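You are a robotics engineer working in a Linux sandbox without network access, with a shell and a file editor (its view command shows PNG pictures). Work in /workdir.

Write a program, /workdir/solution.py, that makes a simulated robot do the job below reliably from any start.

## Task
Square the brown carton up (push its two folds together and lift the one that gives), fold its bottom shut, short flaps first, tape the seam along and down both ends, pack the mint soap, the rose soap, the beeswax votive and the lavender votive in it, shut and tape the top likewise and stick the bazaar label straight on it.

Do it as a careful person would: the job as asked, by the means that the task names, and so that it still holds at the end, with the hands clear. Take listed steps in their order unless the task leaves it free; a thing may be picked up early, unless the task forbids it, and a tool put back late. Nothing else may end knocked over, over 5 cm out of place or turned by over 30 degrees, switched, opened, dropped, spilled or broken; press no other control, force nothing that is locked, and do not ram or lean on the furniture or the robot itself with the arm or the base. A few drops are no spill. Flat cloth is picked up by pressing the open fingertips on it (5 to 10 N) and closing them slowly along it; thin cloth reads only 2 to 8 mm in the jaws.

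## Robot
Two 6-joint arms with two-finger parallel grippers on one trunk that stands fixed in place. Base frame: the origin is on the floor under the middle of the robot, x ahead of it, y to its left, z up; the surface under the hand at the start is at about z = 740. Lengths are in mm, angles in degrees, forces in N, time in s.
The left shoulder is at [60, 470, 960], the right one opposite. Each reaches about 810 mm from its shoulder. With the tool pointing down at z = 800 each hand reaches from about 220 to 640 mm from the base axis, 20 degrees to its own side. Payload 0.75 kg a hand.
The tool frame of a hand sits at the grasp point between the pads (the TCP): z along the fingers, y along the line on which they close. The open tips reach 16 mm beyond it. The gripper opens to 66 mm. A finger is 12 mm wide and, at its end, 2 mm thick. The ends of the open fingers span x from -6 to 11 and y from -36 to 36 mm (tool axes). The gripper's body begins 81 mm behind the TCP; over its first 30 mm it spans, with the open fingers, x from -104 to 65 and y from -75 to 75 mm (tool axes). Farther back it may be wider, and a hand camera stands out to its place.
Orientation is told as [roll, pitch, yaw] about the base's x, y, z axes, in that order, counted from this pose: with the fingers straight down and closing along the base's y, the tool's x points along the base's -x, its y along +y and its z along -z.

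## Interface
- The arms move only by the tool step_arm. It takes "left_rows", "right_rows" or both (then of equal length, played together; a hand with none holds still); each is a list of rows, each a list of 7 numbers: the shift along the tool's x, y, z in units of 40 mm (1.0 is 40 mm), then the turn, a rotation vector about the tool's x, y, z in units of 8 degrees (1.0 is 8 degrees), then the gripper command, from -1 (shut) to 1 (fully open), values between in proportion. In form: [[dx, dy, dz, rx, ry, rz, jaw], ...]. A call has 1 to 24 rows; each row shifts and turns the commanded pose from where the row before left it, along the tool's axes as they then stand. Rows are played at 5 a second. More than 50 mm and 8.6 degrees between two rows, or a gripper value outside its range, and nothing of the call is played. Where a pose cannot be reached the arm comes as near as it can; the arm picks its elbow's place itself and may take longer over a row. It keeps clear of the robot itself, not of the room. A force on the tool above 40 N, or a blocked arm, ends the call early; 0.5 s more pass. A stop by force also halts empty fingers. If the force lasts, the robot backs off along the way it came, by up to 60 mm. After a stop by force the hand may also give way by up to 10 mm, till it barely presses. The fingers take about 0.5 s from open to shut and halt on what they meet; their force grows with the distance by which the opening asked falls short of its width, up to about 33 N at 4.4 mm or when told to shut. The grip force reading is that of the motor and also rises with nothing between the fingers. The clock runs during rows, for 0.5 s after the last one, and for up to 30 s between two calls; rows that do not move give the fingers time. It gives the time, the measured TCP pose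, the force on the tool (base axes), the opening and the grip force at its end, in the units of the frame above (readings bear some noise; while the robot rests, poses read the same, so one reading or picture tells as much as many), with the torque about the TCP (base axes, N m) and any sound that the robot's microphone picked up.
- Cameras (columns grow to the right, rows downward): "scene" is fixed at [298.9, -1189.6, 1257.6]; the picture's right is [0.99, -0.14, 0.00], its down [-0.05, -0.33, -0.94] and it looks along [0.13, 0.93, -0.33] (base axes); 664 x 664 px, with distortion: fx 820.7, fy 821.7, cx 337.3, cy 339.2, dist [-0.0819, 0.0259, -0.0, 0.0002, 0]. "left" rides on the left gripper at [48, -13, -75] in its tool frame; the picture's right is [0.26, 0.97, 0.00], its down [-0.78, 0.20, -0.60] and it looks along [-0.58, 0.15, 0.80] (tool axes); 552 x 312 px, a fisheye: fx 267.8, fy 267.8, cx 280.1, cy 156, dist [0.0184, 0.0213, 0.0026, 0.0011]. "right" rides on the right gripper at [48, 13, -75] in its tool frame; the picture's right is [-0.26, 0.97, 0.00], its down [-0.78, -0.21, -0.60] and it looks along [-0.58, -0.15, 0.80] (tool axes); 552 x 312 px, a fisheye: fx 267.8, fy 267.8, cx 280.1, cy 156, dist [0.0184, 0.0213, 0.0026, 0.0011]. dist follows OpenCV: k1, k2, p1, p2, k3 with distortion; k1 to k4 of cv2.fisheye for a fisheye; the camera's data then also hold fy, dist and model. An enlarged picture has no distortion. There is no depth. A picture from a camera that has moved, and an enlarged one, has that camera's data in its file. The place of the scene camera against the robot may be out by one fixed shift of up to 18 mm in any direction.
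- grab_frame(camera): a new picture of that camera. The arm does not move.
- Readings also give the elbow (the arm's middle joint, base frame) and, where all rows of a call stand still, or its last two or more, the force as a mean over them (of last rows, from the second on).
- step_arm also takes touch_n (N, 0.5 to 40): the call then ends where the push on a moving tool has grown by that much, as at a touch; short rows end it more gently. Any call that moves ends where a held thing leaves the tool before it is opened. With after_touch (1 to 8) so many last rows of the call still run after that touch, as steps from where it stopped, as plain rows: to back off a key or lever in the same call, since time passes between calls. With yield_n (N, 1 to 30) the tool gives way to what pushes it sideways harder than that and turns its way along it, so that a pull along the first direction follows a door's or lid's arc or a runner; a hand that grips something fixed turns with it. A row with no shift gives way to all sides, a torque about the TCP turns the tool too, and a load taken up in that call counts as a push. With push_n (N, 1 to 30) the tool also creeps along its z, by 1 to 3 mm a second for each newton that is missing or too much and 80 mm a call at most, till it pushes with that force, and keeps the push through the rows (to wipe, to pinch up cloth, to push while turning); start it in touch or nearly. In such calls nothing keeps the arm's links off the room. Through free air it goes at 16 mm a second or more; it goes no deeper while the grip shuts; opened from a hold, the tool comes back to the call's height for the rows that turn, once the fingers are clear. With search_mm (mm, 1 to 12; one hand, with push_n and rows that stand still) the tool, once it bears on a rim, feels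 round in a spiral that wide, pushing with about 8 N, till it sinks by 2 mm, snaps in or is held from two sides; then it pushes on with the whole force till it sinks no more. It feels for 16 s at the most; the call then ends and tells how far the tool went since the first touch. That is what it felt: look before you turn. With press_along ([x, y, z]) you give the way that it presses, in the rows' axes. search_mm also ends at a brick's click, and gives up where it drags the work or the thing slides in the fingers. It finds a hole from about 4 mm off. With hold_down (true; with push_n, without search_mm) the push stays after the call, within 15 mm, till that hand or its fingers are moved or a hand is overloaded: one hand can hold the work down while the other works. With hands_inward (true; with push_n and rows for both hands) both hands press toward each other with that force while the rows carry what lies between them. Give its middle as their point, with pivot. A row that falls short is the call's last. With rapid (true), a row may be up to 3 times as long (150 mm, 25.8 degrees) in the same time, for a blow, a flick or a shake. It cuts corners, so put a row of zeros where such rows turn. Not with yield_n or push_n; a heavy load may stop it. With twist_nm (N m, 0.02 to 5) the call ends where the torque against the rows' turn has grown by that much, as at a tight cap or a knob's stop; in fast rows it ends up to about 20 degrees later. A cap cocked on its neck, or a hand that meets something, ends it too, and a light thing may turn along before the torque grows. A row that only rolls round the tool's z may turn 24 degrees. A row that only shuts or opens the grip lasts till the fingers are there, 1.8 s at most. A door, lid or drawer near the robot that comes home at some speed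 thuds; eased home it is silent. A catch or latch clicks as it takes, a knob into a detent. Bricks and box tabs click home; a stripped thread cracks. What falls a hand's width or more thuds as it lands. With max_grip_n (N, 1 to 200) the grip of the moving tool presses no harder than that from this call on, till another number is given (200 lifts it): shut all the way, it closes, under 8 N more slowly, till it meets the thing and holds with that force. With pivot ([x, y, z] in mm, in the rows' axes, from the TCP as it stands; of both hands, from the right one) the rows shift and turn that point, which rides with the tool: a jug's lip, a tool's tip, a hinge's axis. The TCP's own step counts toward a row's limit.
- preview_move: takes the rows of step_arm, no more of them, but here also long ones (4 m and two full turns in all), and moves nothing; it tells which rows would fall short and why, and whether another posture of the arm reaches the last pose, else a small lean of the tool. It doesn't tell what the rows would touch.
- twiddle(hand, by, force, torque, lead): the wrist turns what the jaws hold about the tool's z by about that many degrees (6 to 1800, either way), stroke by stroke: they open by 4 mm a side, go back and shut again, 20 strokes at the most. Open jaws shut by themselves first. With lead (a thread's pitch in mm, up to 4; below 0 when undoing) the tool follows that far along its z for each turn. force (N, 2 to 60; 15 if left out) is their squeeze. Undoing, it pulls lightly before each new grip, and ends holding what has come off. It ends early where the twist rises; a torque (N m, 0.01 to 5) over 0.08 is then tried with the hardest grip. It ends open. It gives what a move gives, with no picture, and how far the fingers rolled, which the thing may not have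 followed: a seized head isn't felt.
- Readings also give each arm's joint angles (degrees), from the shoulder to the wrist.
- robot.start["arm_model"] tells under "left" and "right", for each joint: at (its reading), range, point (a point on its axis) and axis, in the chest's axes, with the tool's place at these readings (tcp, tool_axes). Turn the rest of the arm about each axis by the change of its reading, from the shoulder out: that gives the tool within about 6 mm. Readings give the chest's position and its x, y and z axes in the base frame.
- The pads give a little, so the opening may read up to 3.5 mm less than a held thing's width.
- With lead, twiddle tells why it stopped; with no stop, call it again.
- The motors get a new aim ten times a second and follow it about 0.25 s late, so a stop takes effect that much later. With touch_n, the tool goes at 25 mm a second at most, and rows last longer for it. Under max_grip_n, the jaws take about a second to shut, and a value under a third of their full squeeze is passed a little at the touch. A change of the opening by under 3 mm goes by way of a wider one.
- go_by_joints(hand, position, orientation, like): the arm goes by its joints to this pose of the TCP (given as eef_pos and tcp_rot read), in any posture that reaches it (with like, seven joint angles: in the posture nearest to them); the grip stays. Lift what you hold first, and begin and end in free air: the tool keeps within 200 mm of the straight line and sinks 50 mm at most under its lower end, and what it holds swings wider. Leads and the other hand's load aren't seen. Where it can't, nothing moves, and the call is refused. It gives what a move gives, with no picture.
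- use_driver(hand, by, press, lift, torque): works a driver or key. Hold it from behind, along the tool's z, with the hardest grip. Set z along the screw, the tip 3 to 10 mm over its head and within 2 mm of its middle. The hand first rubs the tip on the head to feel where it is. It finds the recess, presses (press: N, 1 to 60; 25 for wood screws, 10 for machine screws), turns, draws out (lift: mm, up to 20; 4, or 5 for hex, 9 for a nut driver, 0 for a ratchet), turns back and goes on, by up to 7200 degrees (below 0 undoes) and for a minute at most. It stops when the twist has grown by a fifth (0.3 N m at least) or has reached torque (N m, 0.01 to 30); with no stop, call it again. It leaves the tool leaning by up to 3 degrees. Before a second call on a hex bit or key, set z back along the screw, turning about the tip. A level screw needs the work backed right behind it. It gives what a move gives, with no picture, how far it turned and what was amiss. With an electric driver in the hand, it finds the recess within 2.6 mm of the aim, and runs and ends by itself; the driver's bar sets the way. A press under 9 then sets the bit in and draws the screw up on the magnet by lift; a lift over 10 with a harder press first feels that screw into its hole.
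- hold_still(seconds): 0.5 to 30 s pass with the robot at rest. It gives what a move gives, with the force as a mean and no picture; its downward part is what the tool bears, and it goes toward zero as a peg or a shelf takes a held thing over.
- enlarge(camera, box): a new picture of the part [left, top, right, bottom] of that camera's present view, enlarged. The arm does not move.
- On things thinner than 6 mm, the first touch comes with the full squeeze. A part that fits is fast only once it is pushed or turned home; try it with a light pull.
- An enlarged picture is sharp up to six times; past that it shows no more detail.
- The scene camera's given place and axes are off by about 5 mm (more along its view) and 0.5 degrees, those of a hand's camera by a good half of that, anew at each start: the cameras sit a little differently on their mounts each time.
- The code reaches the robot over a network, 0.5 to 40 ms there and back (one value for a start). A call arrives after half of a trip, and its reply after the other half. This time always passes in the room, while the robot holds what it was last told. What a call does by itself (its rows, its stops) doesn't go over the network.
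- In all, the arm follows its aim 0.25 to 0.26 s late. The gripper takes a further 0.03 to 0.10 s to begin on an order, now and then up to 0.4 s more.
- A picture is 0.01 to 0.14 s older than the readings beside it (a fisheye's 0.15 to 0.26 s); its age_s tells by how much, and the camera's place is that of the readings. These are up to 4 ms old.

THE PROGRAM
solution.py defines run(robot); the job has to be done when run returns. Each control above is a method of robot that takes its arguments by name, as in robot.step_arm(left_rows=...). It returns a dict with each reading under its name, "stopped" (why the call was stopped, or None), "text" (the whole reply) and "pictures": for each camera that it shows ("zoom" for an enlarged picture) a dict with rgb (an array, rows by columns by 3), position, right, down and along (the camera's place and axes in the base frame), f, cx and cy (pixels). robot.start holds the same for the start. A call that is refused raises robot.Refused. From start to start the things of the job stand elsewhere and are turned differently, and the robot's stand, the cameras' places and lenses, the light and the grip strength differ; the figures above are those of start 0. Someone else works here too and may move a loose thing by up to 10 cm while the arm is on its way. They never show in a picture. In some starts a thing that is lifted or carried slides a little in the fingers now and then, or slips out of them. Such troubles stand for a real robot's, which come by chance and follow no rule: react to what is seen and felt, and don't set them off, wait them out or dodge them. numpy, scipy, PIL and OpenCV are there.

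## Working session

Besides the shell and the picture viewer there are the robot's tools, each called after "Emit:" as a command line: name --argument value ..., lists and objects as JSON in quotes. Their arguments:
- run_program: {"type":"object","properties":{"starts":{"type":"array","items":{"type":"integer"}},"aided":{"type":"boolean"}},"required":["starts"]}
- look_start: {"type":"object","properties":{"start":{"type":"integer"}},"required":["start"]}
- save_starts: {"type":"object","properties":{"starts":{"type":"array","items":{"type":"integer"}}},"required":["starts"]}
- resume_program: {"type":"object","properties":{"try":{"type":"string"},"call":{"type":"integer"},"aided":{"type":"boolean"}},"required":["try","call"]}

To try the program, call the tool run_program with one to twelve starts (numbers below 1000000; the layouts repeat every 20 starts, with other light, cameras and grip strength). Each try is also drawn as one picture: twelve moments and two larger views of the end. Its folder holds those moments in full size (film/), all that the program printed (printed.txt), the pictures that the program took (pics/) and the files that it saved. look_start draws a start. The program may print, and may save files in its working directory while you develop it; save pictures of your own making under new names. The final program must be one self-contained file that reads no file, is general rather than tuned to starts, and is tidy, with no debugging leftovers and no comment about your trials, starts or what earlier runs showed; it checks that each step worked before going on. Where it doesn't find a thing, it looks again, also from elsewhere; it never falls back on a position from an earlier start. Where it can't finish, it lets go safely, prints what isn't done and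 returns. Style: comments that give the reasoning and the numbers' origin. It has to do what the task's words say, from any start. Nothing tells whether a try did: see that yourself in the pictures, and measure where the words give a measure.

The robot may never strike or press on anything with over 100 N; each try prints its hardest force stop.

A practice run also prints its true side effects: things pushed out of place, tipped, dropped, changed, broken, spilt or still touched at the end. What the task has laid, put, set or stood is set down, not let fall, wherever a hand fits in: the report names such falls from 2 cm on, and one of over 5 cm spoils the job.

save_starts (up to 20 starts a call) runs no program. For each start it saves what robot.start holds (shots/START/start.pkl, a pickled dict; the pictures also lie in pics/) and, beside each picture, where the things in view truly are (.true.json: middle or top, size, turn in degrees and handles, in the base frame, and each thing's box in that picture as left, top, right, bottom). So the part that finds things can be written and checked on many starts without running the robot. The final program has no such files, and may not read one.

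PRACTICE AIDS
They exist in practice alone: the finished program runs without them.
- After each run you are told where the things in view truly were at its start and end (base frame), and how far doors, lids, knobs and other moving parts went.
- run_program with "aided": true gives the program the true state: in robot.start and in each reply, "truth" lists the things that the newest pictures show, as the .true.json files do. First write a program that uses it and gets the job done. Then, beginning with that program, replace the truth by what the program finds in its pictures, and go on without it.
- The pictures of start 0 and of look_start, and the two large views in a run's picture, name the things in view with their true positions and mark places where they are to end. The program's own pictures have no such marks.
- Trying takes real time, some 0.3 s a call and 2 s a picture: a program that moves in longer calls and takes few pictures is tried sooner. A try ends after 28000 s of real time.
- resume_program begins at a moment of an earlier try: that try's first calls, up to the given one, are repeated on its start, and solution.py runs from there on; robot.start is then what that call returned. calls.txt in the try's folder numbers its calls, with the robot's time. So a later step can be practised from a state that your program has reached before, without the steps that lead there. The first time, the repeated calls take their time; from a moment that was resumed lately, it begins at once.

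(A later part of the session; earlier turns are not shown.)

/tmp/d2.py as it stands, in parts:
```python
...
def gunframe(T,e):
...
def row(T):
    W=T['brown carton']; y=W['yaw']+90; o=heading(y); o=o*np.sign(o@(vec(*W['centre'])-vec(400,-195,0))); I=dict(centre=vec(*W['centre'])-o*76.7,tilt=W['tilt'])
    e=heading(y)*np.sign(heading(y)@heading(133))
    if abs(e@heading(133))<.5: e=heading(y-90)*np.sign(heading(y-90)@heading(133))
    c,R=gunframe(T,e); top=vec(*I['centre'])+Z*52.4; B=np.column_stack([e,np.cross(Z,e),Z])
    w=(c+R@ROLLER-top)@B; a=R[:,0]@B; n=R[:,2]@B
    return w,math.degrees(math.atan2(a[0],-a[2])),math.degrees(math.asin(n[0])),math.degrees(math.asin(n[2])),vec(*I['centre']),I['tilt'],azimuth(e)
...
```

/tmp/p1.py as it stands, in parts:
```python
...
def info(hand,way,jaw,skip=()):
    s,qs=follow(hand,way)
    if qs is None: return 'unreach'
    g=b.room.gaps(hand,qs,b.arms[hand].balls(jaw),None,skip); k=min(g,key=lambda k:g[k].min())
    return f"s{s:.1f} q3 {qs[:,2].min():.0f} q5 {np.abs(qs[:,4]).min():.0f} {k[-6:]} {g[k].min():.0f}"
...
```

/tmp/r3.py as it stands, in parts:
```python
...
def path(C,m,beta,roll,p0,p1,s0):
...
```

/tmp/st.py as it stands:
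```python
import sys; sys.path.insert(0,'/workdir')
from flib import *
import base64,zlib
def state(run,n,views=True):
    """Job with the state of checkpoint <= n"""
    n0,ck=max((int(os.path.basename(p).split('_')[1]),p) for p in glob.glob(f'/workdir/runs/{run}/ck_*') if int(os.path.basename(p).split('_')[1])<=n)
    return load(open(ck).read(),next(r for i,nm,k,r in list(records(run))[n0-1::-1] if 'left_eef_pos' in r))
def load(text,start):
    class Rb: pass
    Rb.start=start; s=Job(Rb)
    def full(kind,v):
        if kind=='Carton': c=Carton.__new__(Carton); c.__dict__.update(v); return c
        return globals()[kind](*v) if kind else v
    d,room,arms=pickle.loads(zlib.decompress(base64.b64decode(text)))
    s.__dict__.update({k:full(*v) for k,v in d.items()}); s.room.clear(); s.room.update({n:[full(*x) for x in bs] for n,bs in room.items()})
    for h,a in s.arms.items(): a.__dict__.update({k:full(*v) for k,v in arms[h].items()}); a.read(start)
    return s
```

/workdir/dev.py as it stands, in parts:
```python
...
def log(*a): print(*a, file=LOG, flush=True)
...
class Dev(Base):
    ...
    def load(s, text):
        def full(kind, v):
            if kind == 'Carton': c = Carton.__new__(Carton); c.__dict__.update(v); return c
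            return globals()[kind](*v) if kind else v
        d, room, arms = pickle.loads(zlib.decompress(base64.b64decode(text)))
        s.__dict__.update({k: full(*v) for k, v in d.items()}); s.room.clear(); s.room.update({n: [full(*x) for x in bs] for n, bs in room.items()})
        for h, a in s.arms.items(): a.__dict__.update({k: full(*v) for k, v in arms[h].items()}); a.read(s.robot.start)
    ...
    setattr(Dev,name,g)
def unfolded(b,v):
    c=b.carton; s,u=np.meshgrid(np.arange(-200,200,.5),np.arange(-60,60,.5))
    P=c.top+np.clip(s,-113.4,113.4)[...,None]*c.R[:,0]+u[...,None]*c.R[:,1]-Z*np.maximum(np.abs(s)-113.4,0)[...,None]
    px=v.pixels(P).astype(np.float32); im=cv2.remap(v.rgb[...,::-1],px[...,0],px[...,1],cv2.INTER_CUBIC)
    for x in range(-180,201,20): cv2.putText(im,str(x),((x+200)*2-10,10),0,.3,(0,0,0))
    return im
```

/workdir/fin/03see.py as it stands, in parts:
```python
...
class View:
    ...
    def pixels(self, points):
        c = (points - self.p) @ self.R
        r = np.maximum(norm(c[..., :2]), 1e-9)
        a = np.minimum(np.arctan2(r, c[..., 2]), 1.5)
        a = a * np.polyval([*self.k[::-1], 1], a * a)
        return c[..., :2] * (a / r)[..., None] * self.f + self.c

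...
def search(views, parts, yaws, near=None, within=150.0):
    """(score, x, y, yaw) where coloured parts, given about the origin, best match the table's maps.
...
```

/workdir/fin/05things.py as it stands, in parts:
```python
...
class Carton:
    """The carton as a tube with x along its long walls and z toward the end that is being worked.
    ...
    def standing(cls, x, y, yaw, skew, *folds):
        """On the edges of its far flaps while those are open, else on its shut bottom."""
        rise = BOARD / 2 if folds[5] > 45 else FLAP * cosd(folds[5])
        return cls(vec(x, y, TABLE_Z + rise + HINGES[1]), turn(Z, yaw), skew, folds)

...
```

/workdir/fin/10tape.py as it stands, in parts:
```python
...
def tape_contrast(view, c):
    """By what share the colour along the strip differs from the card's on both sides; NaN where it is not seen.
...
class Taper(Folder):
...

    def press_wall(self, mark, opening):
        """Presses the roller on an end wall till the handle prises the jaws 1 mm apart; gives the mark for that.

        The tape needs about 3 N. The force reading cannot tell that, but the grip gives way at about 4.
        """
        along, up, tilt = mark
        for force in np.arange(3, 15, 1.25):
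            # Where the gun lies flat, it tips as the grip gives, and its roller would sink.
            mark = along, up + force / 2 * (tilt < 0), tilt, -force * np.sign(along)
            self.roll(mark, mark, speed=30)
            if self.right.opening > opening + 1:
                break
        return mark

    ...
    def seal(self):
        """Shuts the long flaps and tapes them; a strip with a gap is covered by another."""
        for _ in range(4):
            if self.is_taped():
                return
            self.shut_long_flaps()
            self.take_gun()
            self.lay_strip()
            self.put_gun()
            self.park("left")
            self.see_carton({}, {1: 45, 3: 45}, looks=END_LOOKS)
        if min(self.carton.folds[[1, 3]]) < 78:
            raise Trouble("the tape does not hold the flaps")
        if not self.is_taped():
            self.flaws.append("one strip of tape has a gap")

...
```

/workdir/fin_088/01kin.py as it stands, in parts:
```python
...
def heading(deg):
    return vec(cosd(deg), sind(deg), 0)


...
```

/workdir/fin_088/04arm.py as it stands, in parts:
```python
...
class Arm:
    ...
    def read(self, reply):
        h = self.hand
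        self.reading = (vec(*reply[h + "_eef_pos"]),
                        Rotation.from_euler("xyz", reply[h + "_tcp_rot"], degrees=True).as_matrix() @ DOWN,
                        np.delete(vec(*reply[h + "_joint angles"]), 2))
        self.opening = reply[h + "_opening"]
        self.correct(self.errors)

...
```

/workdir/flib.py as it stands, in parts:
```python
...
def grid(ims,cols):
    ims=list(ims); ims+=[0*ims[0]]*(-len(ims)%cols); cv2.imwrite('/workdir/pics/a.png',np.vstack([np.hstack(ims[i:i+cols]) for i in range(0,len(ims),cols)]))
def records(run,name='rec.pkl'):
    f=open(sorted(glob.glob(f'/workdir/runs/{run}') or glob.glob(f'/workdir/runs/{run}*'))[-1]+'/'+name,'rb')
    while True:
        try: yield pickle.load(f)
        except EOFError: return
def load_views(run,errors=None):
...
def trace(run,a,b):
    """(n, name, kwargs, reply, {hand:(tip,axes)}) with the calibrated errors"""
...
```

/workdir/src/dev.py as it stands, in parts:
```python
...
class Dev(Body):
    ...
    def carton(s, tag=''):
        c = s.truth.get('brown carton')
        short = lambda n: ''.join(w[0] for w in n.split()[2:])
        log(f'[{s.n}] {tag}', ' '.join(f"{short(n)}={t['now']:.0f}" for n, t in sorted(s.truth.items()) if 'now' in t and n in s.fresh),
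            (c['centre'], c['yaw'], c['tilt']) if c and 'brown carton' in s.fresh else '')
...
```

```bash
cd /workdir; for s in 41 54 43 49 51 57 45; do echo "== $s"; grep "contrast\|lay_strip\|press_wall\|heard\|steer" runs/090_start$s/log.txt | sed 's/contrast /c/; s/right/R/; s/left/L/; s/press_wall/pw/; s/heard //; s/\[[0-9]*\] //; s/steer/st/' | tr -s ' ' | tr '\n' '|' | sed 's/lay_strip/\n  LAY/g'; echo; done; cat /tmp/d4.py
```

```text
== 41
 
  LAY| pw 13.0 0| st -9 0| st -19 0| st -31 0| pw -10.5 0| snap| cR 53/0 16/0 -| cL - 9/0 1/0| cR 55/0 33/0 -| cL - 15/37 0/0| 
  LAY| pw 9.25 0| st -6 0| st -11 0| st -21 0| pw -10.5 0| snap| cR 54/0 13/0 -| cL - 21/22 1/0| cR 55/0 33/0 -| cL - 16/39 0/0| 
  LAY| pw 9.25 0| st -6 0| st -11 0| st -18 0| pw -8.0 0| snap| cR 53/0 17/0 -| cL - 22/21 0/0| cR 55/0 32/0 -| cL - 15/40 1/0|CAP shut and tape the bottom 
  LAY|
== 54
 
  LAY| pw 8.0 0| st -6 0| st -9 0| st -16 0| pw -10.5 1| snap| cR 53/0 24/0 -| cL - 11/11 1/0| cR 52/0 36/0 -| cL - 16/33 1/0| 
  LAY| pw 9.25 0| st -5 0| st -8 0| st -14 0| pw -6.75 0| snap| cR 52/0 23/1 -| cL - 11/0 2/0| cR 51/0 37/0 -| cL - 16/35 1/0| 
  LAY| pw 9.25 0| st -7 0| st -10 0| st -18 0| pw -8.0 0| snap| cR 52/0 21/0 -| cL - 11/14 2/0| cR 52/0 36/0 -| cL - 16/34 3/0|CAP shut and tape the bottom 
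  LAY|
== 43
 
  LAY| pw 11.75 0| st -15 0| st -20 0| st -28 0| pw -11.75 2| snap| cR 57/0 25/0 -| cL - 23/8 66/0| 
  LAY| pw 14.25 1| snap, rip| st -8 0| st -14 0| st -10 0| pw -11.75 0| snap| cR 58/0 44/0 -| cL - 11/0 2/0| cR 60/0 59/2 -| cL - 11/28 3/0| 
  LAY| pw 14.25 1| snap, rip| st -10 0| st -11 0| st -18 0| pw -11.75 2| snap| cR 59/0 43/0 -| cL - 11/0 17/0| cR 53/0 41/0 -| cL - 11/29 16/0| 
  LAY| pw 14.25 1| snap, rip| st -7 0| st -12 0| st -21 0| pw -11.75 2| snap| cR 57/0 43/0 -| cL - 11/0 17/0| cR 51/0 39/0 -| cL - 11/21 18/0|SKIP shut and tape the top 
  LAY|
== 49
 
  LAY| pw 11.75 0| st -4 0| st -11 0| st -15 0| pw -14.25 2| snap| cR 54/0 23/1 -| cL - 12/0 66/0| 
  LAY| pw 13.0 1| snap, rip| st -14 0| st -17 0| st -29 0| pw -14.25 2| snap| cR 58/0 44/0 -| cL - 11/0 17/0| cR 58/0 45/0 -| cL - 12/35 21/0| 
  LAY| pw 11.75 1| snap, rip| st -11 0| st -8 0| st -16 0| pw -13.0 2| snap| cR 58/0 41/0 -| cL - 11/0 12/0| cR 59/0 45/0 -| cL - 12/31 16/0| 
  LAY| pw 10.5 1| snap, rip| st -6 0| st -8 0| st -13 0| pw -11.75 2| snap| cR 57/0 41/0 -| cL - 11/0 14/0| cR 59/0 50/0 -| cL - 12/29 17/0|SKIP shut and tape the top 
  LAY|
== 51
 
  LAY| pw 11.75 0| st -17 0| st -18 0| st -25 0| pw -13.0 2| snap| cR 56/0 19/0 -| cL - 16/22 67/0| 
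  LAY| pw 14.25 1| snap, rip| st -8 0| st -12 0| st -21 0| pw -11.75 2| snap| cR 54/0 50/0 -| cL - 3/1 9/0| cR 49/0 31/0 -| cL - 10/39 11/0| 
  LAY| pw 14.25 1| snap, rip| st -10 0| st -13 0| st -21 0| pw -13.0 2| snap| cR 54/0 44/0 -| cL - 8/2 8/0| cR 49/0 35/0 -| cL - 11/36 10/0| 
  LAY| pw 14.25 1| snap, rip| st -10 0| st -10 0| st -18 0| pw -13.0 2| snap| cR 54/0 53/0 -| cL - 9/1 11/0| cR 49/0 35/0 -| cL - 10/33 13/0|SKIP shut and tape the top 
  LAY|
== 57
 
  LAY| pw 14.25 0| st -5 0| st -11 0| st -19 0| pw -13.0 2| snap| cR 71/0 17/0 -| cL - 25/17 65/0| 
  LAY| pw 11.75 1| snap, rip, rip| st -8 0| st -8 0| st -20 0| pw -14.25 2| snap| cR 60/0 41/0 -| cL - 7/0 13/0| cR 52/0 21/0 -| cL - 11/33 10/0| 
  LAY| pw 10.5 1| snap, rip| st -7 0| st -10 0| st -18 0| pw -11.75 2| snap| cR 61/0 40/0 -| cL - 5/0 13/0| cR 62/0 44/0 -| cL - 10/34 11/0| 
  LAY| pw 14.25 1| snap, rip| st -9 0| st -13 0| st -21 0| pw -10.5 1| snap| cR 61/0 38/0 -| cL - 4/0 9/0| cR 63/0 43/0 -| cL - 13/35 14/0|SKIP shut and tape the top 
  LAY|
== 45
 
  LAY| pw 13.0 0| st -4 0| st -7 0| st 2 0| pw -14.25 1| snap| cR 56/0 22/0 -| cL - 11/0 67/0| 
  LAY| pw 11.75 1| snap, rip| st -7 0| st -10 0| st -16 0| pw -11.75 2| rip, snap, rip| snap| cR 58/0 41/0 -| cL - 10/19 50/0|
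import sys; sys.path.insert(0,'/tmp'); from d2 import *
for run in sys.argv[1:]:
    L=pickle.load(open(f'/workdir/runs/{run}/tape.pkl','rb')); tags={}
    for i,t in enumerate(L):
        m=t[1]; nx=L[i+1][1] if i+1<len(L) else None
        if tuple(m[:3])==(-122,-10,12): tags[t[0]]='w1'
        if tuple(m[:3])==(0,5,-15): tags[t[0]]='mid'
        if tuple(m[:3])==(92,6,-60): tags[t[0]]='end'
        if m[0]==122 and len(m)==4 and m[3]==-3: tags[t[0]]='f0'
        if m[0]==122 and len(m)==4 and nx and nx[0]==122 and nx[1]<m[1]-40: tags[t[0]]='fp'; tags[L[i+1][0]]='f1'
    tr={t[0]:t for t in L}; T={}; line=''
    for n,name,k,r in records(run):
        T.update({t['name']:t for t in r.get('truth') or []})
        if n in tags:
            tag=tags[n]; w,phi,yw,rl,c,tilt,az=row(T)
            if tag=='w1': line=f'{run[9:]}:{n} '
            line+=f'{tag} {w[0]:.0f},{w[1]:.0f},{w[2]:.0f} '+(f'p{phi:.0f} y{yw:.0f} r{rl:.0f} o{tr[n][3]:.1f} ' if tag[0]=='f' else '')+'| '
            if tag=='f1': print(line,tr[n][1][3],tr[n][4])
```

```bash
cd /tmp && cat > g14.py <<'E'
from st import *
exec(open('/workdir/dev.py').read()[open('/workdir/dev.py').read().index('def unfolded'):])
import re as _re
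ims=[]
for a in sys.argv[1:]:
    run,n=a.split(':'); n=int(n); V=[v for v in load_views(run) if v.info['n']<=n]
    txt=open(f'/workdir/runs/{run}/log.txt').read()
    see=[(int(m[0]),np.array(m[1].split(),float)) for m in _re.findall(r'\[(\d+)\] see \[([^\]]*)\]',txt) if int(m[0])<=n][-1]
    top='top' in V[-1].info['stage']
    class b: carton=Carton.standing(*see[1][:4],*see[1][4:8],*([90]*4 if top else [0]*4))
    W=[v for v in V if v.info['n']>see[0]]
    v=[v for v in W if v.hand=='left'][0]
    im=unfolded(b,v)[:,400:]; d=tape_contrast(v,b.carton)
    cv2.putText(im,a,(5,235),0,.5,(255,255,255)); 
    px=v.pixels(b.carton.top+b.carton.R[:,0]*113).astype(int); x0,y0=np.clip(px-(75,50),0,(402,212))
    ims.append(np.hstack([im,cv2.resize(v.rgb[y0:y0+100,x0:x0+150,::-1],None,fx=2.4,fy=2.4,interpolation=cv2.INTER_CUBIC)]))
    print(a,(d[76:]*100).round().astype(int))
grid(ims,2)
E
python3 g14.py 090_start41:434 090_start54:434 090_start43:965 090_start43:1076 090_start49:867 090_start51:904 090_start57:1038 090_start45:900 090_start53:960 090_start56:873 2>&1 | cut -c1-170; python3 d4.py 090_start41 090_start54 090_start43 090_start49 090_start51 090_start45 090_start53 090_start56 | cut -c1-260
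```

```text
090_start41:434 [13 13 15 16 17 18 21 26 39 45  2  1  1  2  2  1  2  2  2  4  5  5  6  4  3  3]
090_start54:434 [13 13 13 13 14 15 15 17 20 56 72 78 80 79 47  3  1  1  2  2  4  3  1  2  4  4]
090_start43:965 [13 12 12 11 11 11 12 14 17 56  4  2  1  2  4  5  4  2  1  2  2  4 12 43 67 66]
090_start43:1076 [11 11 11 12 12 13 15 17 19 52 67 71 71 68 69 67 66 67 70 67 57 22 19 55 66 62]
090_start49:867 [17 18 18 19 19 20 22 24 35 45 71 75 68 66 63 64 62 63 65 61 43 17 33 53 51 48]
090_start51:904 [25 26 26 29 29 29 30 33 33 56 62 62 60 58 57 55 54 55 56 55 52 25  8 38 52 49]
090_start57:1038 [12 13 15 16 18 19 19 21 24 22 72 64 65 64 61 61 56 56 56 56 56 47 15 15 46 51]
090_start45:900 [15 15 14 12 12 12 11 10 19 66 71 72 71 66 64 61 60 58 55 54 53 53 54 53 50 50]
090_start53:960 [26 26 28 28 29 30 31 31 26 34 72 76 75 74 71 68 70 70 68 68 68 69 71 72 67 65]
090_start56:873 [35 35 34 35 35 34 33 34 36 38 79 78 79 76 74 73 72 73 73 70 72 72 73 71 70 67]
41:363 w1 -131,7,-21 | mid 3,-9,12 | end 89,5,11 | f0 126,-5,-14 p-57 y8 r4 o21.7 | fp 129,-5,-25 p-50 y13 r3 o23.6 | f1 129,-2,-73 p-49 y15 r3 o23.7 |  -10.5 
41:468 w1 -128,-6,-20 | mid 11,-1,12 | end 85,7,12 | f0 124,-6,-16 p-56 y4 r3 o22.0 | fp 126,-3,-27 p-50 y9 r2 o23.2 | f1 127,-1,-75 p-49 y10 r2 o23.5 |  -10.5 
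41:576 w1 -129,-6,-18 | mid 5,-2,12 | end 88,3,10 | f0 125,-5,-16 p-56 y6 r1 o21.6 | fp 123,-9,-23 p-52 y6 r1 o22.9 | f1 126,-8,-72 p-51 y6 r1 o22.8 |  -8.0 
54:365 w1 -128,-7,-15 | mid 12,1,12 | end 90,3,10 | f0 126,-4,-14 p-57 y3 r0 o21.8 | fp 125,-10,-21 p-52 y2 r-0 o22.9 | f1 127,-7,-71 p-51 y4 r-0 o23.0 |  -10.5 
54:468 w1 -127,-9,-18 | mid 2,-4,12 | end 85,1,9 | f0 124,-7,-16 p-57 y3 r0 o21.9 | fp 124,-12,-23 p-53 y2 r0 o22.9 | f1 125,-10,-72 p-53 y3 r0 o23.0 |  -6.75 
54:571 w1 -128,-10,-17 | mid 1,-2,12 | end 84,5,11 | f0 126,-6,-17 p-57 y3 r1 o22.0 | fp 124,-14,-23 p-53 y4 r-1 o22.9 | f1 126,-9,-71 p-52 y5 r-0 o23.0 |  -8.0 rip
43:420 w1 -130,6,-20 | mid 2,-5,13 | end 83,1,9 | f0 126,-8,-15 p-57 y9 r2 o21.7 | fp 125,-5,-25 p-51 y14 r2 o23.0 | f1 126,0,-73 p-49 y17 r2 o23.1 |  -11.75 rip
43:893 w1 -126,-5,-21 | mid -2,-4,12 | end 84,12,11 | f0 127,17,-17 p-58 y9 r4 o21.9 | fp 129,29,-26 p-50 y18 r4 o23.1 | f1 128,33,-70 p-50 y20 r4 o22.9 |  -11.75 
43:1004 w1 -125,-8,-19 | mid -0,-4,12 | end 86,3,10 | f0 126,-1,-11 p-58 y4 r2 o21.8 | fp 128,8,-23 p-51 y13 r2 o23.1 | f1 129,15,-71 p-49 y16 r3 o23.2 |  -11.75 
43:1110 w1 -126,-2,-22 | mid -2,-3,12 | end 81,4,11 | f0 128,1,-15 p-57 y5 r2 o21.8 | fp 128,10,-26 p-50 y15 r2 o23.1 | f1 131,19,-76 p-48 y19 r3 o23.5 |  -11.75 
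49:354 w1 -127,-5,-19 | mid 13,5,12 | end 89,2,11 | f0 126,-2,-14 p-56 y1 r2 o21.8 | fp 127,-6,-26 p-49 y4 r-0 o23.2 | f1 125,-7,-72 p-49 y4 r0 o23.2 |  -14.25 rip
49:794 w1 -128,-5,-19 | mid 8,-8,12 | end 90,1,10 | f0 129,-6,-14 p-55 y7 r4 o21.7 | fp 130,9,-23 p-47 y19 r5 o23.2 | f1 130,18,-68 p-48 y23 r5 o23.3 |  -14.25 snap
49:903 w1 -126,-5,-20 | mid 4,-7,12 | end 91,2,10 | f0 128,-3,-15 p-57 y7 r-0 o21.4 | fp 129,12,-28 p-48 y18 r1 o23.4 | f1 130,19,-73 p-48 y20 r2 o23.6 |  -13.0 snap
49:1010 w1 -126,-6,-23 | mid 5,-9,12 | end 85,4,10 | f0 127,-4,-15 p-57 y3 r0 o21.6 | fp 127,9,-27 p-50 y14 r0 o23.2 | f1 128,19,-76 p-49 y18 r0 o23.7 |  -11.75 
51:363 w1 -129,10,-19 | mid 7,-2,13 | end 89,3,10 | f0 127,-1,-14 p-58 y7 r2 o21.8 | fp 128,2,-22 p-52 y12 r2 o22.9 | f1 129,6,-72 p-50 y14 r2 o22.9 |  -13.0 rip
51:827 w1 -126,-8,-22 | mid 3,-6,12 | end 85,3,10 | f0 128,-2,-15 p-58 y6 r3 o21.5 | fp 129,10,-26 p-50 y17 r3 o23.0 | f1 130,17,-76 p-49 y19 r4 o23.1 |  -11.75 
51:941 w1 -127,-5,-19 | mid -2,-2,12 | end 88,4,9 | f0 126,-0,-10 p-59 y6 r2 o21.6 | fp 128,11,-26 p-49 y18 r2 o23.4 | f1 129,20,-72 p-48 y20 r3 o23.5 |  -13.0 
51:1057 w1 -126,-6,-19 | mid 0,-3,12 | end 86,4,10 | f0 127,-5,-15 p-57 y6 r-1 o21.5 | fp 128,9,-27 p-49 y14 r2 o23.4 | f1 129,16,-75 p-48 y18 r2 o23.8 |  -13.0 snap
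45:329 w1 -128,-9,-19 | mid 4,-1,12 | end 87,-7,10 | f0 125,6,-15 p-57 y2 r0 o21.9 | fp 126,5,-21 p-51 y4 r-0 o22.6 | f1 126,4,-70 p-51 y4 r-0 o22.6 |  -14.25 rip
45:833 w1 -124,-7,-20 | mid -2,-2,12 | end 84,1,10 | f0 127,-3,-14 p-57 y4 r0 o21.8 | fp 127,-3,-22 p-52 y6 r1 o23.0 | f1 127,-3,-73 p-51 y7 r0 o23.0 |  -11.75 rip, snap, rip
53:343 w1 -129,-3,-19 | mid -1,-2,12 | end 84,-3,10 | f0 123,-7,-15 p-57 y3 r-0 o21.7 | fp 124,-10,-23 p-51 y4 r0 o22.8 | f1 124,-9,-72 p-51 y5 r-0 o22.8 |  -13.0 rip
53:890 w1 -126,-9,-23 | mid 0,-4,12 | end 84,5,11 | f0 126,-3,-15 p-57 y4 r1 o22.0 | fp 127,-4,-26 p-51 y7 r1 o23.1 | f1 127,-3,-76 p-50 y9 r-1 o23.1 |  -11.75 rip, snap, rip
56:316 w1 -127,-8,-13 | mid 8,-1,13 | end 87,2,11 | f0 124,-1,-17 p-57 y3 r-0 o21.7 | fp 124,-4,-26 p-51 y4 r-0 o22.8 | f1 125,-3,-73 p-50 y5 r-0 o22.8 |  -14.25 rip
56:807 w1 -127,-11,-20 | mid -3,-5,12 | end 85,4,11 | f0 124,-6,-13 p-59 y3 r-0 o21.6 | fp 127,-10,-23 p-52 y5 r0 o22.8 | f1 127,-7,-69 p-52 y5 r-0 o22.8 |  -14.25 rip, snap, rip
```

View /workdir/pics/a.png

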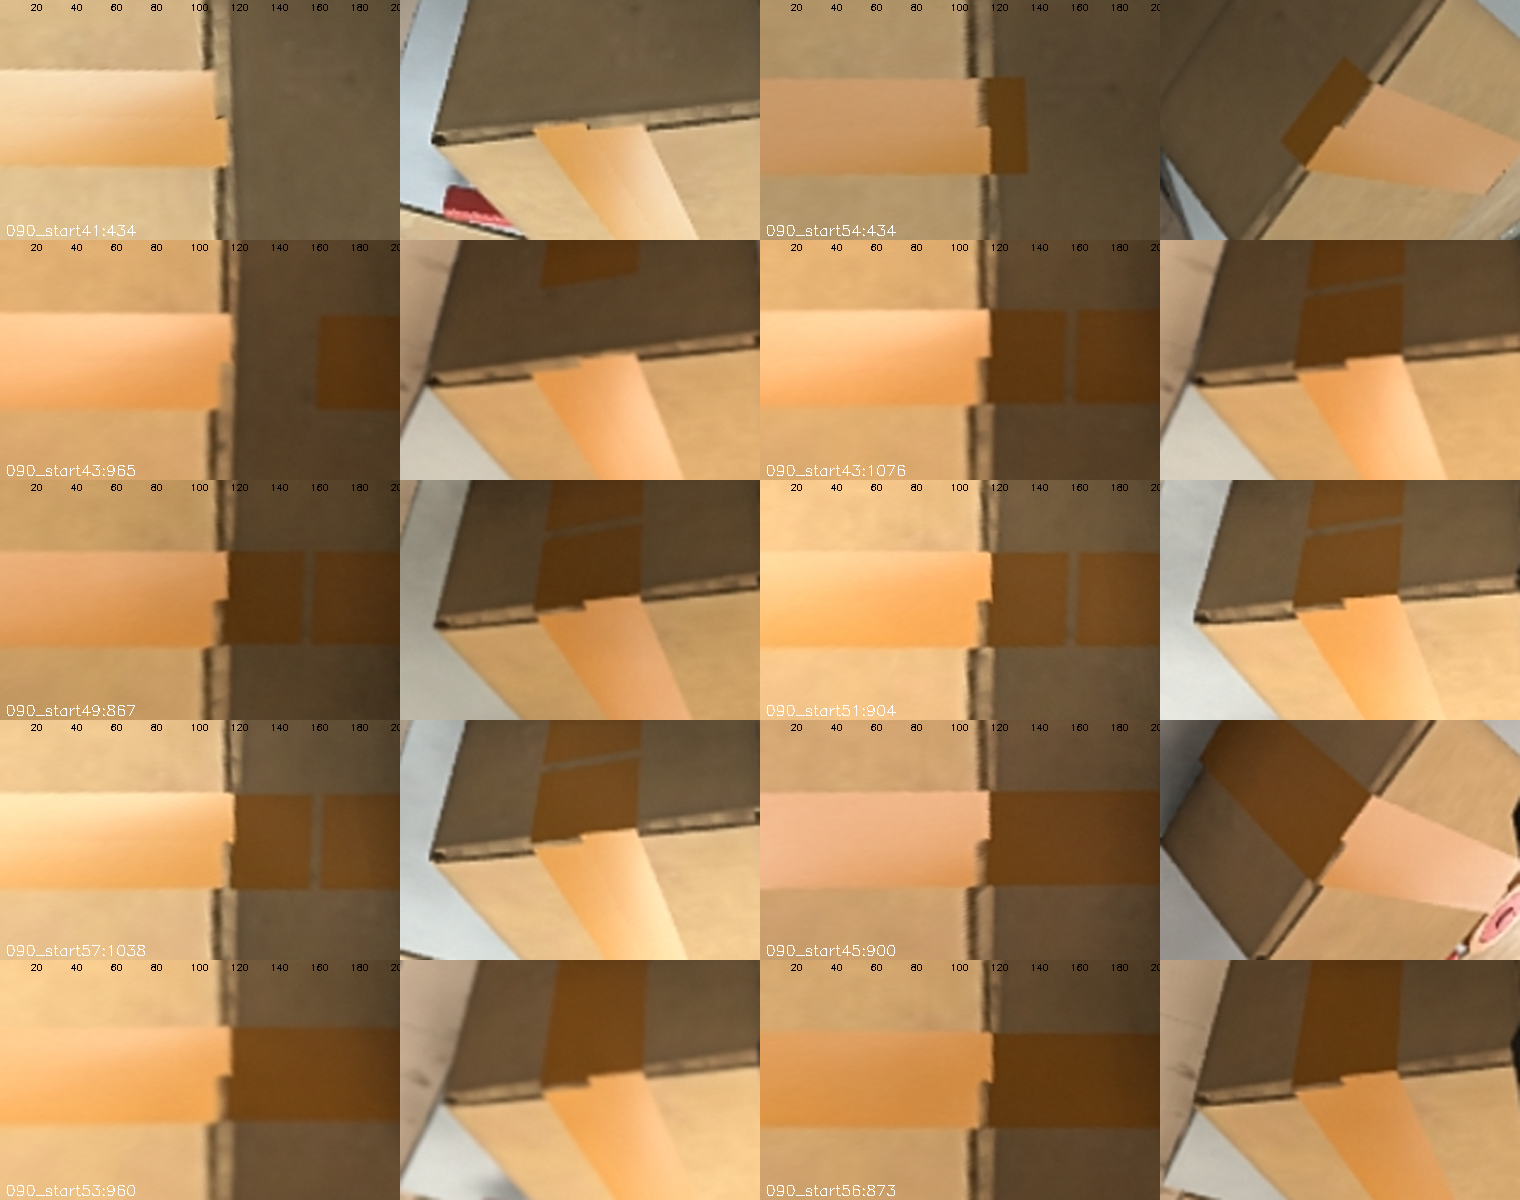

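```bash
cd /tmp && cat d2.py | head -40; cat > g15.py <<'E'
import sys; sys.path.insert(0,'/tmp'); from d2 import *
import re as _re
for run in sys.argv[1:]:
    L=pickle.load(open(f'/workdir/runs/{run}/tape.pkl','rb')); tags={}
    for i,t in enumerate(L):
        m=t[1]; nx=L[i+1][1] if i+1<len(L) else None
        if m[0]==122 and len(m)==4 and m[3]==-3: tags[t[0]]='f0'
        if m[0]==122 and len(m)==4 and nx and nx[0]==122 and nx[1]<m[1]-40: tags[t[0]]='fp'; tags[L[i+1][0]]='f1'
    tr={t[0]:t for t in L}; T={}; line=''
    txt=open(f'/workdir/runs/{run}/log.txt').read()
    for n,name,k,r in records(run):
        T.update({t['name']:t for t in r.get('truth') or []})
        if n in tags:
            tag=tags[n]; w,phi,yw,rl,c,tilt,az=row(T)
            if tag=='f0': line=f'{run[1:3]}/{run[9:]}:{n} {"B" if r["right_eef_pos"][2]>995 else "T"} g{r["right_gripper_force"]:.0f} y{yw:.0f} o{tr[n][3]:.1f}|'; c0=c
            else: line+=f' u{w[1]:.0f} z{w[2]:.0f} p{phi:.0f} y{yw:.0f} o{tr[n][3]:.1f}|'
            if tag=='f1':
                m=_re.search(r'contrast left \S+ \S+ (\d+)',txt[txt.index(f'[{n-1}] press_wall'):])
                print(line,f'{tr[n][1][3]:.0f}','->',m and m[1])
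E
python3 g15.py $(cd /workdir/runs; ls -d 088_start* 090_start* | while read r; do [ -f $r/tape.pkl ] && echo $r; done) | sort -k2,2 -k3,3
```

```text
import sys; sys.path.insert(0,'/workdir')
from flib import *
from scipy.optimize import least_squares
HP=vec(-92.0,-19.0,0)
def gunframe(T,e):
    g=T['red tape gun']; c=vec(*g['centre']); h=vec(*g['handles'][0])-c
    def fr(x):
        nose,back=e*sind(x[0])-Z*cosd(x[0]),-e*cosd(x[0])-Z*sind(x[0])
        return from_rotvec(Z*x[1]+e*x[2])@np.column_stack([nose,back,np.cross(nose,back)])
    def res(x):
        R=fr(x); a=R[:,0]; zs=np.abs(R[2])@vec(153.5,62.5,29)
        return np.r_[(R@HP-h)/.5,wrap(azimuth(a)-g['yaw'])/(.4+.3/max(norm(a[:2]),.01)),(math.degrees(math.acos(abs(R[2,2])))-g['tilt'])/.35,x[1]/10]
    x=min((least_squares(res,[p,0,r]) for p in (10,-50) for r in (-2,2)),key=lambda f:f.cost).x
    return c,fr(x)
SG=-1
def row(T):
    W=T['brown carton']; y=W['yaw']+90; o=heading(y); o=o*np.sign(o@(vec(*W['centre'])-vec(400,-195,0))); I=dict(centre=vec(*W['centre'])-o*76.7,tilt=W['tilt'])
    e=heading(y)*np.sign(heading(y)@heading(133))
    if abs(e@heading(133))<.5: e=heading(y-90)*np.sign(heading(y-90)@heading(133))
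    c,R=gunframe(T,e); top=vec(*I['centre'])+Z*52.4; B=np.column_stack([e,np.cross(Z,e),Z])
    w=(c+R@ROLLER-top)@B; a=R[:,0]@B; n=R[:,2]@B
    return w,math.degrees(math.atan2(a[0],-a[2])),math.degrees(math.asin(n[0])),math.degrees(math.asin(n[2])),vec(*I['centre']),I['tilt'],azimuth(e)
if __name__=='__main__':
  for arg in sys.argv[1:]:
    run,lo,hi,*st=arg.split(':'); tr={t[0]:t for t in pickle.load(open(f'/workdir/runs/{run}/tape.pkl','rb'))}; print('==',arg); c0=None; T={}
    for n,name,k,r in records(run):
        if int(lo)<=n<=int(hi) and n in tr and (not st or n%int(st[0])==0 or tr[n][4]):
            T.update({t['name']:t for t in r['truth']}); w,phi,yw,rl,c,tilt,az=row(T); c0=c if c0 is None else c0
            print(n,','.join(f'{x:g}' for x in tr[n][1]),'read',tr[n][2].astype(int),'true',w.round().astype(int),f'phi{phi:.0f} yaw{yw:.0f} roll{rl:.0f} o{tr[n][3]:.1f} dc{(c-c0)@heading(az):.0f} t{tilt}',tr[n][4])
88/6:338 B g20 y2 o21.8| u-4 z-22 p-53 y3 o23.0| u-4 z-68 p-52 y3 o23.0| -12 -> 61
88/15:451 B g22 y5 o21.6| u-2 z-20 p-52 y9 o23.0| u0 z-73 p-51 y10 o23.5| -12 -> 1
88/15:556 B g22 y1 o21.8| u-5 z-24 p-53 y3 o22.9| u-3 z-72 p-52 y3 o23.0| -10 -> 66
90/52:359 B g22 y4 o21.9| u-11 z-22 p-53 y5 o23.0| u-8 z-72 p-52 y6 o23.4| -10 -> 70
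90/54:391 B g22 y3 o21.8| u-10 z-21 p-52 y2 o22.9| u-7 z-71 p-51 y4 o23.0| -10 -> 1
90/54:497 B g22 y3 o21.9| u-12 z-23 p-53 y2 o22.9| u-10 z-72 p-53 y3 o23.0| -7 -> 2
90/54:600 B g22 y3 o22.0| u-14 z-23 p-53 y4 o22.9| u-9 z-71 p-52 y5 o23.0| -8 -> 2
90/41:392 B g23 y8 o21.7| u-5 z-25 p-50 y13 o23.6| u-2 z-73 p-49 y15 o23.7| -10 -> 1
90/41:498 B g23 y4 o22.0| u-3 z-27 p-50 y9 o23.2| u-1 z-75 p-49 y10 o23.5| -10 -> 1
90/41:604 B g23 y6 o21.6| u-9 z-23 p-52 y6 o22.9| u-8 z-72 p-51 y6 o22.8| -8 -> 0
88/13:389 B g26 y1 o21.9| u-5 z-24 p-50 y3 o23.0| u-5 z-74 p-49 y3 o23.0| -13 -> 69
88/3:359 B g28 y4 o21.5| u-13 z-21 p-53 y3 o22.8| u-11 z-73 p-51 y6 o22.7| -12 -> 69
90/53:371 B g28 y3 o21.7| u-10 z-23 p-51 y4 o22.8| u-9 z-72 p-51 y5 o22.8| -13 -> 70
88/17:328 B g30 y6 o22.0| u-13 z-18 p-53 y5 o22.7| u-8 z-68 p-51 y9 o23.3| -14 -> 67
88/10:422 B g32 y8 o21.7| u4 z-27 p-49 y15 o23.0| u12 z-75 p-47 y18 o23.5| -14 -> 66
88/1:388 B g32 y5 o21.8| u-0 z-28 p-49 y10 o23.3| u5 z-74 p-48 y12 o23.5| -14 -> 68
90/56:343 B g32 y3 o21.7| u-4 z-26 p-51 y4 o22.8| u-3 z-73 p-50 y5 o22.8| -14 -> 71
88/11:375 B g33 y1 o21.8| u-7 z-17 p-53 y3 o22.4| u-5 z-66 p-53 y4 o22.5| -14 -> 59
88/16:339 B g33 y4 o21.8| u-3 z-24 p-51 y7 o23.1| u-4 z-75 p-51 y7 o23.1| -14 -> 58
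88/19:433 B g33 y4 o21.6| u-9 z-22 p-52 y5 o22.8| u-6 z-71 p-52 y4 o22.8| -14 -> 66
88/7:360 B g33 y1 o21.8| u-4 z-17 p-52 y2 o22.2| u-3 z-67 p-51 y2 o22.2| -14 -> 71
88/8:394 B g33 y3 o21.8| u-9 z-23 p-52 y3 o22.6| u-8 z-71 p-51 y4 o22.6| -14 -> 67
90/43:449 B g33 y9 o21.7| u-5 z-25 p-51 y14 o23.0| u0 z-73 p-49 y17 o23.1| -12 -> 66
90/45:357 B g33 y2 o21.9| u5 z-21 p-51 y4 o22.6| u4 z-70 p-51 y4 o22.6| -14 -> 67
90/49:381 B g33 y1 o21.8| u-6 z-26 p-49 y4 o23.2| u-7 z-72 p-49 y4 o23.2| -14 -> 66
90/51:391 B g33 y7 o21.8| u2 z-22 p-52 y12 o22.9| u6 z-72 p-50 y14 o22.9| -13 -> 67
90/57:365 B g33 y5 o21.8| u-11 z-23 p-51 y8 o22.9| u-7 z-69 p-51 y9 o22.8| -13 -> 65
88/6:754 T g20 y4 o21.8| u-8 z-26 p-52 y5 o23.2| u-4 z-74 p-52 y7 o23.3| -9 -> 62
88/15:1023 T g22 y6 o21.8| u-4 z-25 p-51 y10 o23.1| u1 z-73 p-51 y13 o23.5| -9 -> 2
88/15:1124 T g22 y5 o22.0| u6 z-24 p-53 y10 o23.4| u7 z-71 p-52 y11 o23.1| -9 -> 1
88/15:1237 T g22 y5 o21.8| u5 z-23 p-52 y8 o23.3| u7 z-72 p-51 y9 o23.4| -12 -> 48
90/52:1052 T g22 y3 o21.8| u3 z-24 p-52 y7 o23.6| u2 z-73 p-51 y7 o23.6| -9 -> None
90/52:823 T g22 y6 o21.6| u-3 z-23 p-52 y8 o23.3| u-3 z-75 p-50 y11 o23.9| -12 -> None
90/52:939 T g22 y3 o22.0| u0 z-22 p-53 y6 o22.8| u-1 z-72 p-52 y7 o23.4| -8 -> None
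88/13:992 T g26 y2 o21.9| u-7 z-23 p-52 y4 o22.7| u-5 z-69 p-52 y5 o23.3| -14 -> 72
88/3:836 T g28 y7 o21.8| u-2 z-23 p-51 y11 o23.2| u7 z-70 p-50 y16 o23.2| -10 -> 15
88/3:949 T g28 y8 o21.7| u7 z-22 p-51 y16 o23.3| u10 z-70 p-50 y17 o23.5| -10 -> None
90/53:920 T g28 y4 o22.0| u-4 z-26 p-51 y7 o23.1| u-3 z-76 p-50 y9 o23.1| -12 -> 65
88/17:1009 T g30 y4 o22.1| u-10 z-21 p-53 y7 o22.8| u-4 z-70 p-51 y8 o22.9| -14 -> 54
90/56:836 T g31 y3 o21.6| u-10 z-23 p-52 y5 o22.8| u-7 z-69 p-52 y5 o22.8| -14 -> 67
90/49:821 T g32 y7 o21.7| u9 z-23 p-47 y19 o23.2| u18 z-68 p-48 y23 o23.3| -14 -> 17
88/10:876 T g33 y4 o21.7| u-3 z-25 p-51 y7 o23.0| u12 z-75 p-50 y15 o23.9| -12 -> 53
88/19:914 T g33 y4 o21.8| u2 z-28 p-51 y7 o23.0| u16 z-79 p-49 y14 o23.6| -12 -> 65
88/7:888 T g33 y6 o21.8| u-10 z-22 p-50 y8 o22.8| u-8 z-71 p-50 y9 o22.8| -14 -> 68
88/8:1063 T g33 y6 o21.7| u-4 z-25 p-51 y8 o23.0| u-1 z-72 p-51 y8 o23.1| -13 -> 74
88/8:954 T g33 y4 o21.9| u2 z-29 p-49 y11 o22.8| u9 z-78 p-48 y13 o23.3| -12 -> 72
90/43:1032 T g33 y4 o21.8| u8 z-23 p-51 y13 o23.1| u15 z-71 p-49 y16 o23.2| -12 -> 17
90/43:1139 T g33 y5 o21.8| u10 z-26 p-50 y15 o23.1| u19 z-76 p-48 y19 o23.5| -12 -> 17
90/43:922 T g33 y9 o21.9| u29 z-26 p-50 y18 o23.1| u33 z-70 p-50 y20 o22.9| -12 -> 2
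90/45:862 T g33 y4 o21.8| u-3 z-22 p-52 y6 o23.0| u-3 z-73 p-51 y7 o23.0| -12 -> 50
90/49:1039 T g33 y3 o21.6| u9 z-27 p-50 y14 o23.2| u19 z-76 p-49 y18 o23.7| -12 -> 14
90/49:930 T g33 y7 o21.4| u12 z-28 p-48 y18 o23.4| u19 z-73 p-48 y20 o23.6| -13 -> 12
90/51:1085 T g33 y6 o21.5| u9 z-27 p-49 y14 o23.4| u16 z-75 p-48 y18 o23.8| -13 -> 11
90/51:856 T g33 y6 o21.5| u10 z-26 p-50 y17 o23.0| u17 z-76 p-49 y19 o23.1| -12 -> 9
90/51:969 T g33 y6 o21.6| u11 z-26 p-49 y18 o23.4| u20 z-72 p-48 y20 o23.5| -13 -> 8
90/57:1104 T g33 y4 o21.6| u7 z-23 p-52 y10 o22.7| u18 z-71 p-51 y16 o23.2| -12 -> 13
90/57:1224 T g33 y7 o21.7| u14 z-22 p-51 y15 o23.0| u25 z-71 p-50 y19 o23.4| -10 -> 9
90/57:985 T g33 y9 o21.7| u21 z-25 p-51 y20 o22.8| u28 z-72 p-51 y22 o23.6| -14 -> 13
```

```bash
cd /tmp && cat > g16.py <<'E'
import sys; sys.path.insert(0,'/tmp'); from d2 import *
import re as _re
for run in sys.argv[1:]:
    L=pickle.load(open(f'/workdir/runs/{run}/tape.pkl','rb')); tags={}
    for i,t in enumerate(L):
        m=t[1]; nx=L[i+1][1] if i+1<len(L) else None
        if tuple(m[:3])==(-145,-52,15): tags[t[0]]='s'
        if tuple(m[:3])==(-122,-10,12): tags[t[0]]='w1'
        if tuple(m[:3])==(-96,5,5): tags[t[0]]='t0'
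        if tuple(m[:3])==(0,5,-15): tags[t[0]]='mid'
        if tuple(m[:3])==(88,6,-60): tags[t[0]]='t1'
        if tuple(m[:3])==(92,6,-60): tags[t[0]]='end'
        if m[0]==122 and len(m)==4 and m[3]==-3: tags[t[0]]='f0'
        if m[0]==122 and len(m)==4 and nx and nx[0]==122 and nx[1]<m[1]-40: tags[t[0]]='fp'; tags[L[i+1][0]]='f1'
    txt=open(f'/workdir/runs/{run}/log.txt').read()
    fits=[(int(a),np.array(b.split(','),float)) for a,b in _re.findall(r'\[(\d+)\] fit_gun \(array\(\[([^\]]*)\]',txt)]
    T={}; k=0
    for n,name,kw,r,o in trace(run,0,9999):
        T.update({t['name']:t for t in r.get('truth') or []})
        if n in tags:
            tag=tags[n]; w,phi,yw,rl,c,tilt,az=row(T); gc,R=gunframe(T,heading(az)); A=o['right'][1]
            z=R.T@A[:,2]; dr=math.degrees(math.atan2(z[0],-z[2]))
            if tag=='s': line=f'{run[9:]}:{n} '; n0=n
            line+=f'{tag} d{dr:.0f} u{w[1]:.0f} y{yw:.0f} r{rl:.0f}|'
            if tag=='f1':
                print(line,'fits',[int(f[3]) for a,f in fits if n0-3<=a<=n]); k+=1
                if k>=2: break
E
python3 g16.py 090_start41 090_start54 090_start43 090_start49 090_start51 090_start57 090_start45 090_start53 090_start56
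```

```text
41:350 s d51 u-8 y0 r0|w1 d47 u7 y-20 r3|t0 d50 u-6 y3 r1|mid d50 u-9 y-1 r0|t1 d50 u-4 y-0 r2|end d45 u5 y4 r6|f0 d44 u-5 y8 r4|fp d42 u-5 y13 r3|f1 d41 u-2 y15 r3| fits [52, 47, 46, 43]
41:459 s d51 u-10 y1 r-0|w1 d50 u-6 y-5 r-0|t0 d50 u-5 y1 r-0|mid d50 u-1 y-1 r0|t1 d50 u1 y-1 r3|end d47 u7 y2 r5|f0 d48 u-6 y4 r3|fp d46 u-3 y9 r2|f1 d45 u-1 y10 r2| fits [51, 50, 49, 47]
54:356 s d52 u-5 y-3 r-0|w1 d51 u-7 y-5 r-0|t0 d51 u-3 y-2 r-0|mid d51 u1 y-2 r0|t1 d51 u-0 y-1 r1|end d49 u3 y-0 r2|f0 d49 u-4 y3 r0|fp d51 u-10 y2 r-0|f1 d49 u-7 y4 r-0| fits [51, 51, 50, 47]
54:459 s d52 u-7 y0 r0|w1 d52 u-9 y-3 r0|t0 d51 u-4 y1 r0|mid d51 u-4 y0 r-0|t1 d52 u-3 y0 r1|end d50 u1 y1 r2|f0 d50 u-7 y3 r0|fp d52 u-12 y2 r0|f1 d51 u-10 y3 r0| fits [52, 52, 52, 48]
43:408 s d42 u-10 y0 r1|w1 d39 u6 y-11 r4|t0 d39 u6 y0 r4|mid d39 u-5 y1 r4|t1 d39 u-2 y4 r3|end d38 u1 y6 r4|f0 d37 u-8 y9 r2|fp d34 u-5 y14 r2|f1 d33 u0 y17 r2| fits [44, 37, 41, 39]
43:879 s d42 u-6 y0 r1|w1 d42 u-5 y-6 r1|t0 d40 u2 y-1 r2|mid d41 u-4 y2 r2|t1 d41 u1 y3 r2|end d37 u12 y7 r5|f0 d36 u17 y9 r4|fp d30 u29 y18 r4|f1 d29 u33 y20 r4| fits [43, 42, 42, 38]
49:342 s d50 u-8 y1 r-0|w1 d50 u-5 y-7 r-0|t0 d50 u-7 y2 r-0|mid d49 u5 y-4 r0|t1 d49 u4 y-2 r3|end d48 u2 y-1 r3|f0 d48 u-2 y1 r2|fp d49 u-6 y4 r-0|f1 d49 u-7 y4 r0| fits [50, 50, 49, 48]
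49:781 s d46 u1 y-2 r-0|w1 d45 u-5 y-7 r-0|t0 d43 u3 y-0 r2|mid d43 u-8 y-1 r2|t1 d43 u-6 y1 r3|end d41 u1 y3 r5|f0 d39 u-6 y7 r4|fp d32 u9 y19 r5|f1 d29 u18 y23 r5| fits [46, 41, 43, 41]
51:351 s d44 u-5 y-3 r0|w1 d40 u10 y-13 r4|t0 d39 u14 y-3 r5|mid d40 u-2 y2 r4|t1 d39 u2 y4 r4|end d39 u3 y5 r4|f0 d38 u-1 y7 r2|fp d37 u2 y12 r2|f1 d35 u6 y14 r2| fits [45, 41, 41, 40]
51:815 s d43 u-7 y2 r1|w1 d43 u-8 y-2 r1|t0 d41 u3 y0 r2|mid d41 u-6 y2 r2|t1 d41 u-1 y3 r3|end d40 u3 y4 r4|f0 d39 u-2 y6 r3|fp d32 u10 y17 r3|f1 d30 u17 y19 r4| fits [44, 43, 42, 40]
57:329 s d51 u-5 y1 r1|w1 d50 u-4 y-8 r0|t0 d51 u-4 y3 r0|mid d51 u-1 y1 r0|t1 d51 u-2 y1 r2|end d48 u2 y3 r3|f0 d48 u-8 y5 r2|fp d48 u-11 y8 r1|f1 d47 u-7 y9 r1| fits [52, 51, 50, 48]
57:949 s d51 u-6 y0 r0|w1 d51 u-8 y-3 r0|t0 d49 u2 y-2 r2|mid d49 u-3 y1 r2|t1 d48 u1 y2 r3|end d44 u15 y5 r6|f0 d43 u9 y9 r5|fp d37 u21 y20 r5|f1 d34 u28 y22 r6| fits [51, 49, 48, 43]
45:316 s d51 u-2 y-2 r0|w1 d51 u-9 y-7 r0|t0 d51 u-7 y3 r0|mid d51 u-1 y-1 r-0|t1 d51 u-2 y0 r1|end d51 u-7 y2 r-1|f0 d51 u6 y2 r0|fp d51 u5 y4 r-0|f1 d51 u4 y4 r-0| fits [52, 51, 51, 51]
45:823 s d49 u-5 y-1 r-0|w1 d49 u-7 y-4 r-0|t0 d47 u1 y-0 r1|mid d47 u-2 y1 r1|t1 d48 u-4 y0 r1|end d47 u1 y2 r2|f0 d47 u-3 y4 r0|fp d46 u-3 y6 r1|f1 d46 u-3 y7 r0| fits [49, 48, 49, 47]
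53:332 s d51 u-4 y2 r1|w1 d51 u-3 y-5 r-0|t0 d51 u-4 y3 r-0|mid d51 u-2 y-1 r-0|t1 d50 u-1 y1 r1|end d51 u-3 y2 r-1|f0 d50 u-7 y3 r-0|fp d51 u-10 y4 r0|f1 d50 u-9 y5 r-0| fits [52, 51, 51, 50]
53:880 s d51 u-11 y1 r-0|w1 d51 u-9 y-5 r-0|t0 d48 u-4 y3 r2|mid d48 u-4 y-1 r2|t1 d49 u1 y1 r2|end d48 u5 y2 r4|f0 d48 u-3 y4 r1|fp d47 u-4 y7 r1|f1 d47 u-3 y9 r-1| fits [52, 48, 50, 48]
56:302 s d52 u-7 y-2 r0|w1 d51 u-8 y-7 r-0|t0 d52 u-1 y-1 r-0|mid d51 u-1 y0 r-0|t1 d52 u-3 y0 r1|end d51 u2 y1 r1|f0 d51 u-1 y3 r-0|fp d51 u-4 y4 r-0|f1 d51 u-3 y5 r-0| fits [52, 52, 53, 51]
56:796 s d53 u-12 y2 r-0|w1 d53 u-11 y-4 r0|t0 d51 u-5 y0 r1|mid d51 u-5 y-1 r1|t1 d52 u-3 y-0 r2|end d51 u4 y1 r2|f0 d51 u-6 y3 r-0|fp d51 u-10 y5 r0|f1 d51 u-7 y5 r-0| fits [53, 51, 54, 51]
```

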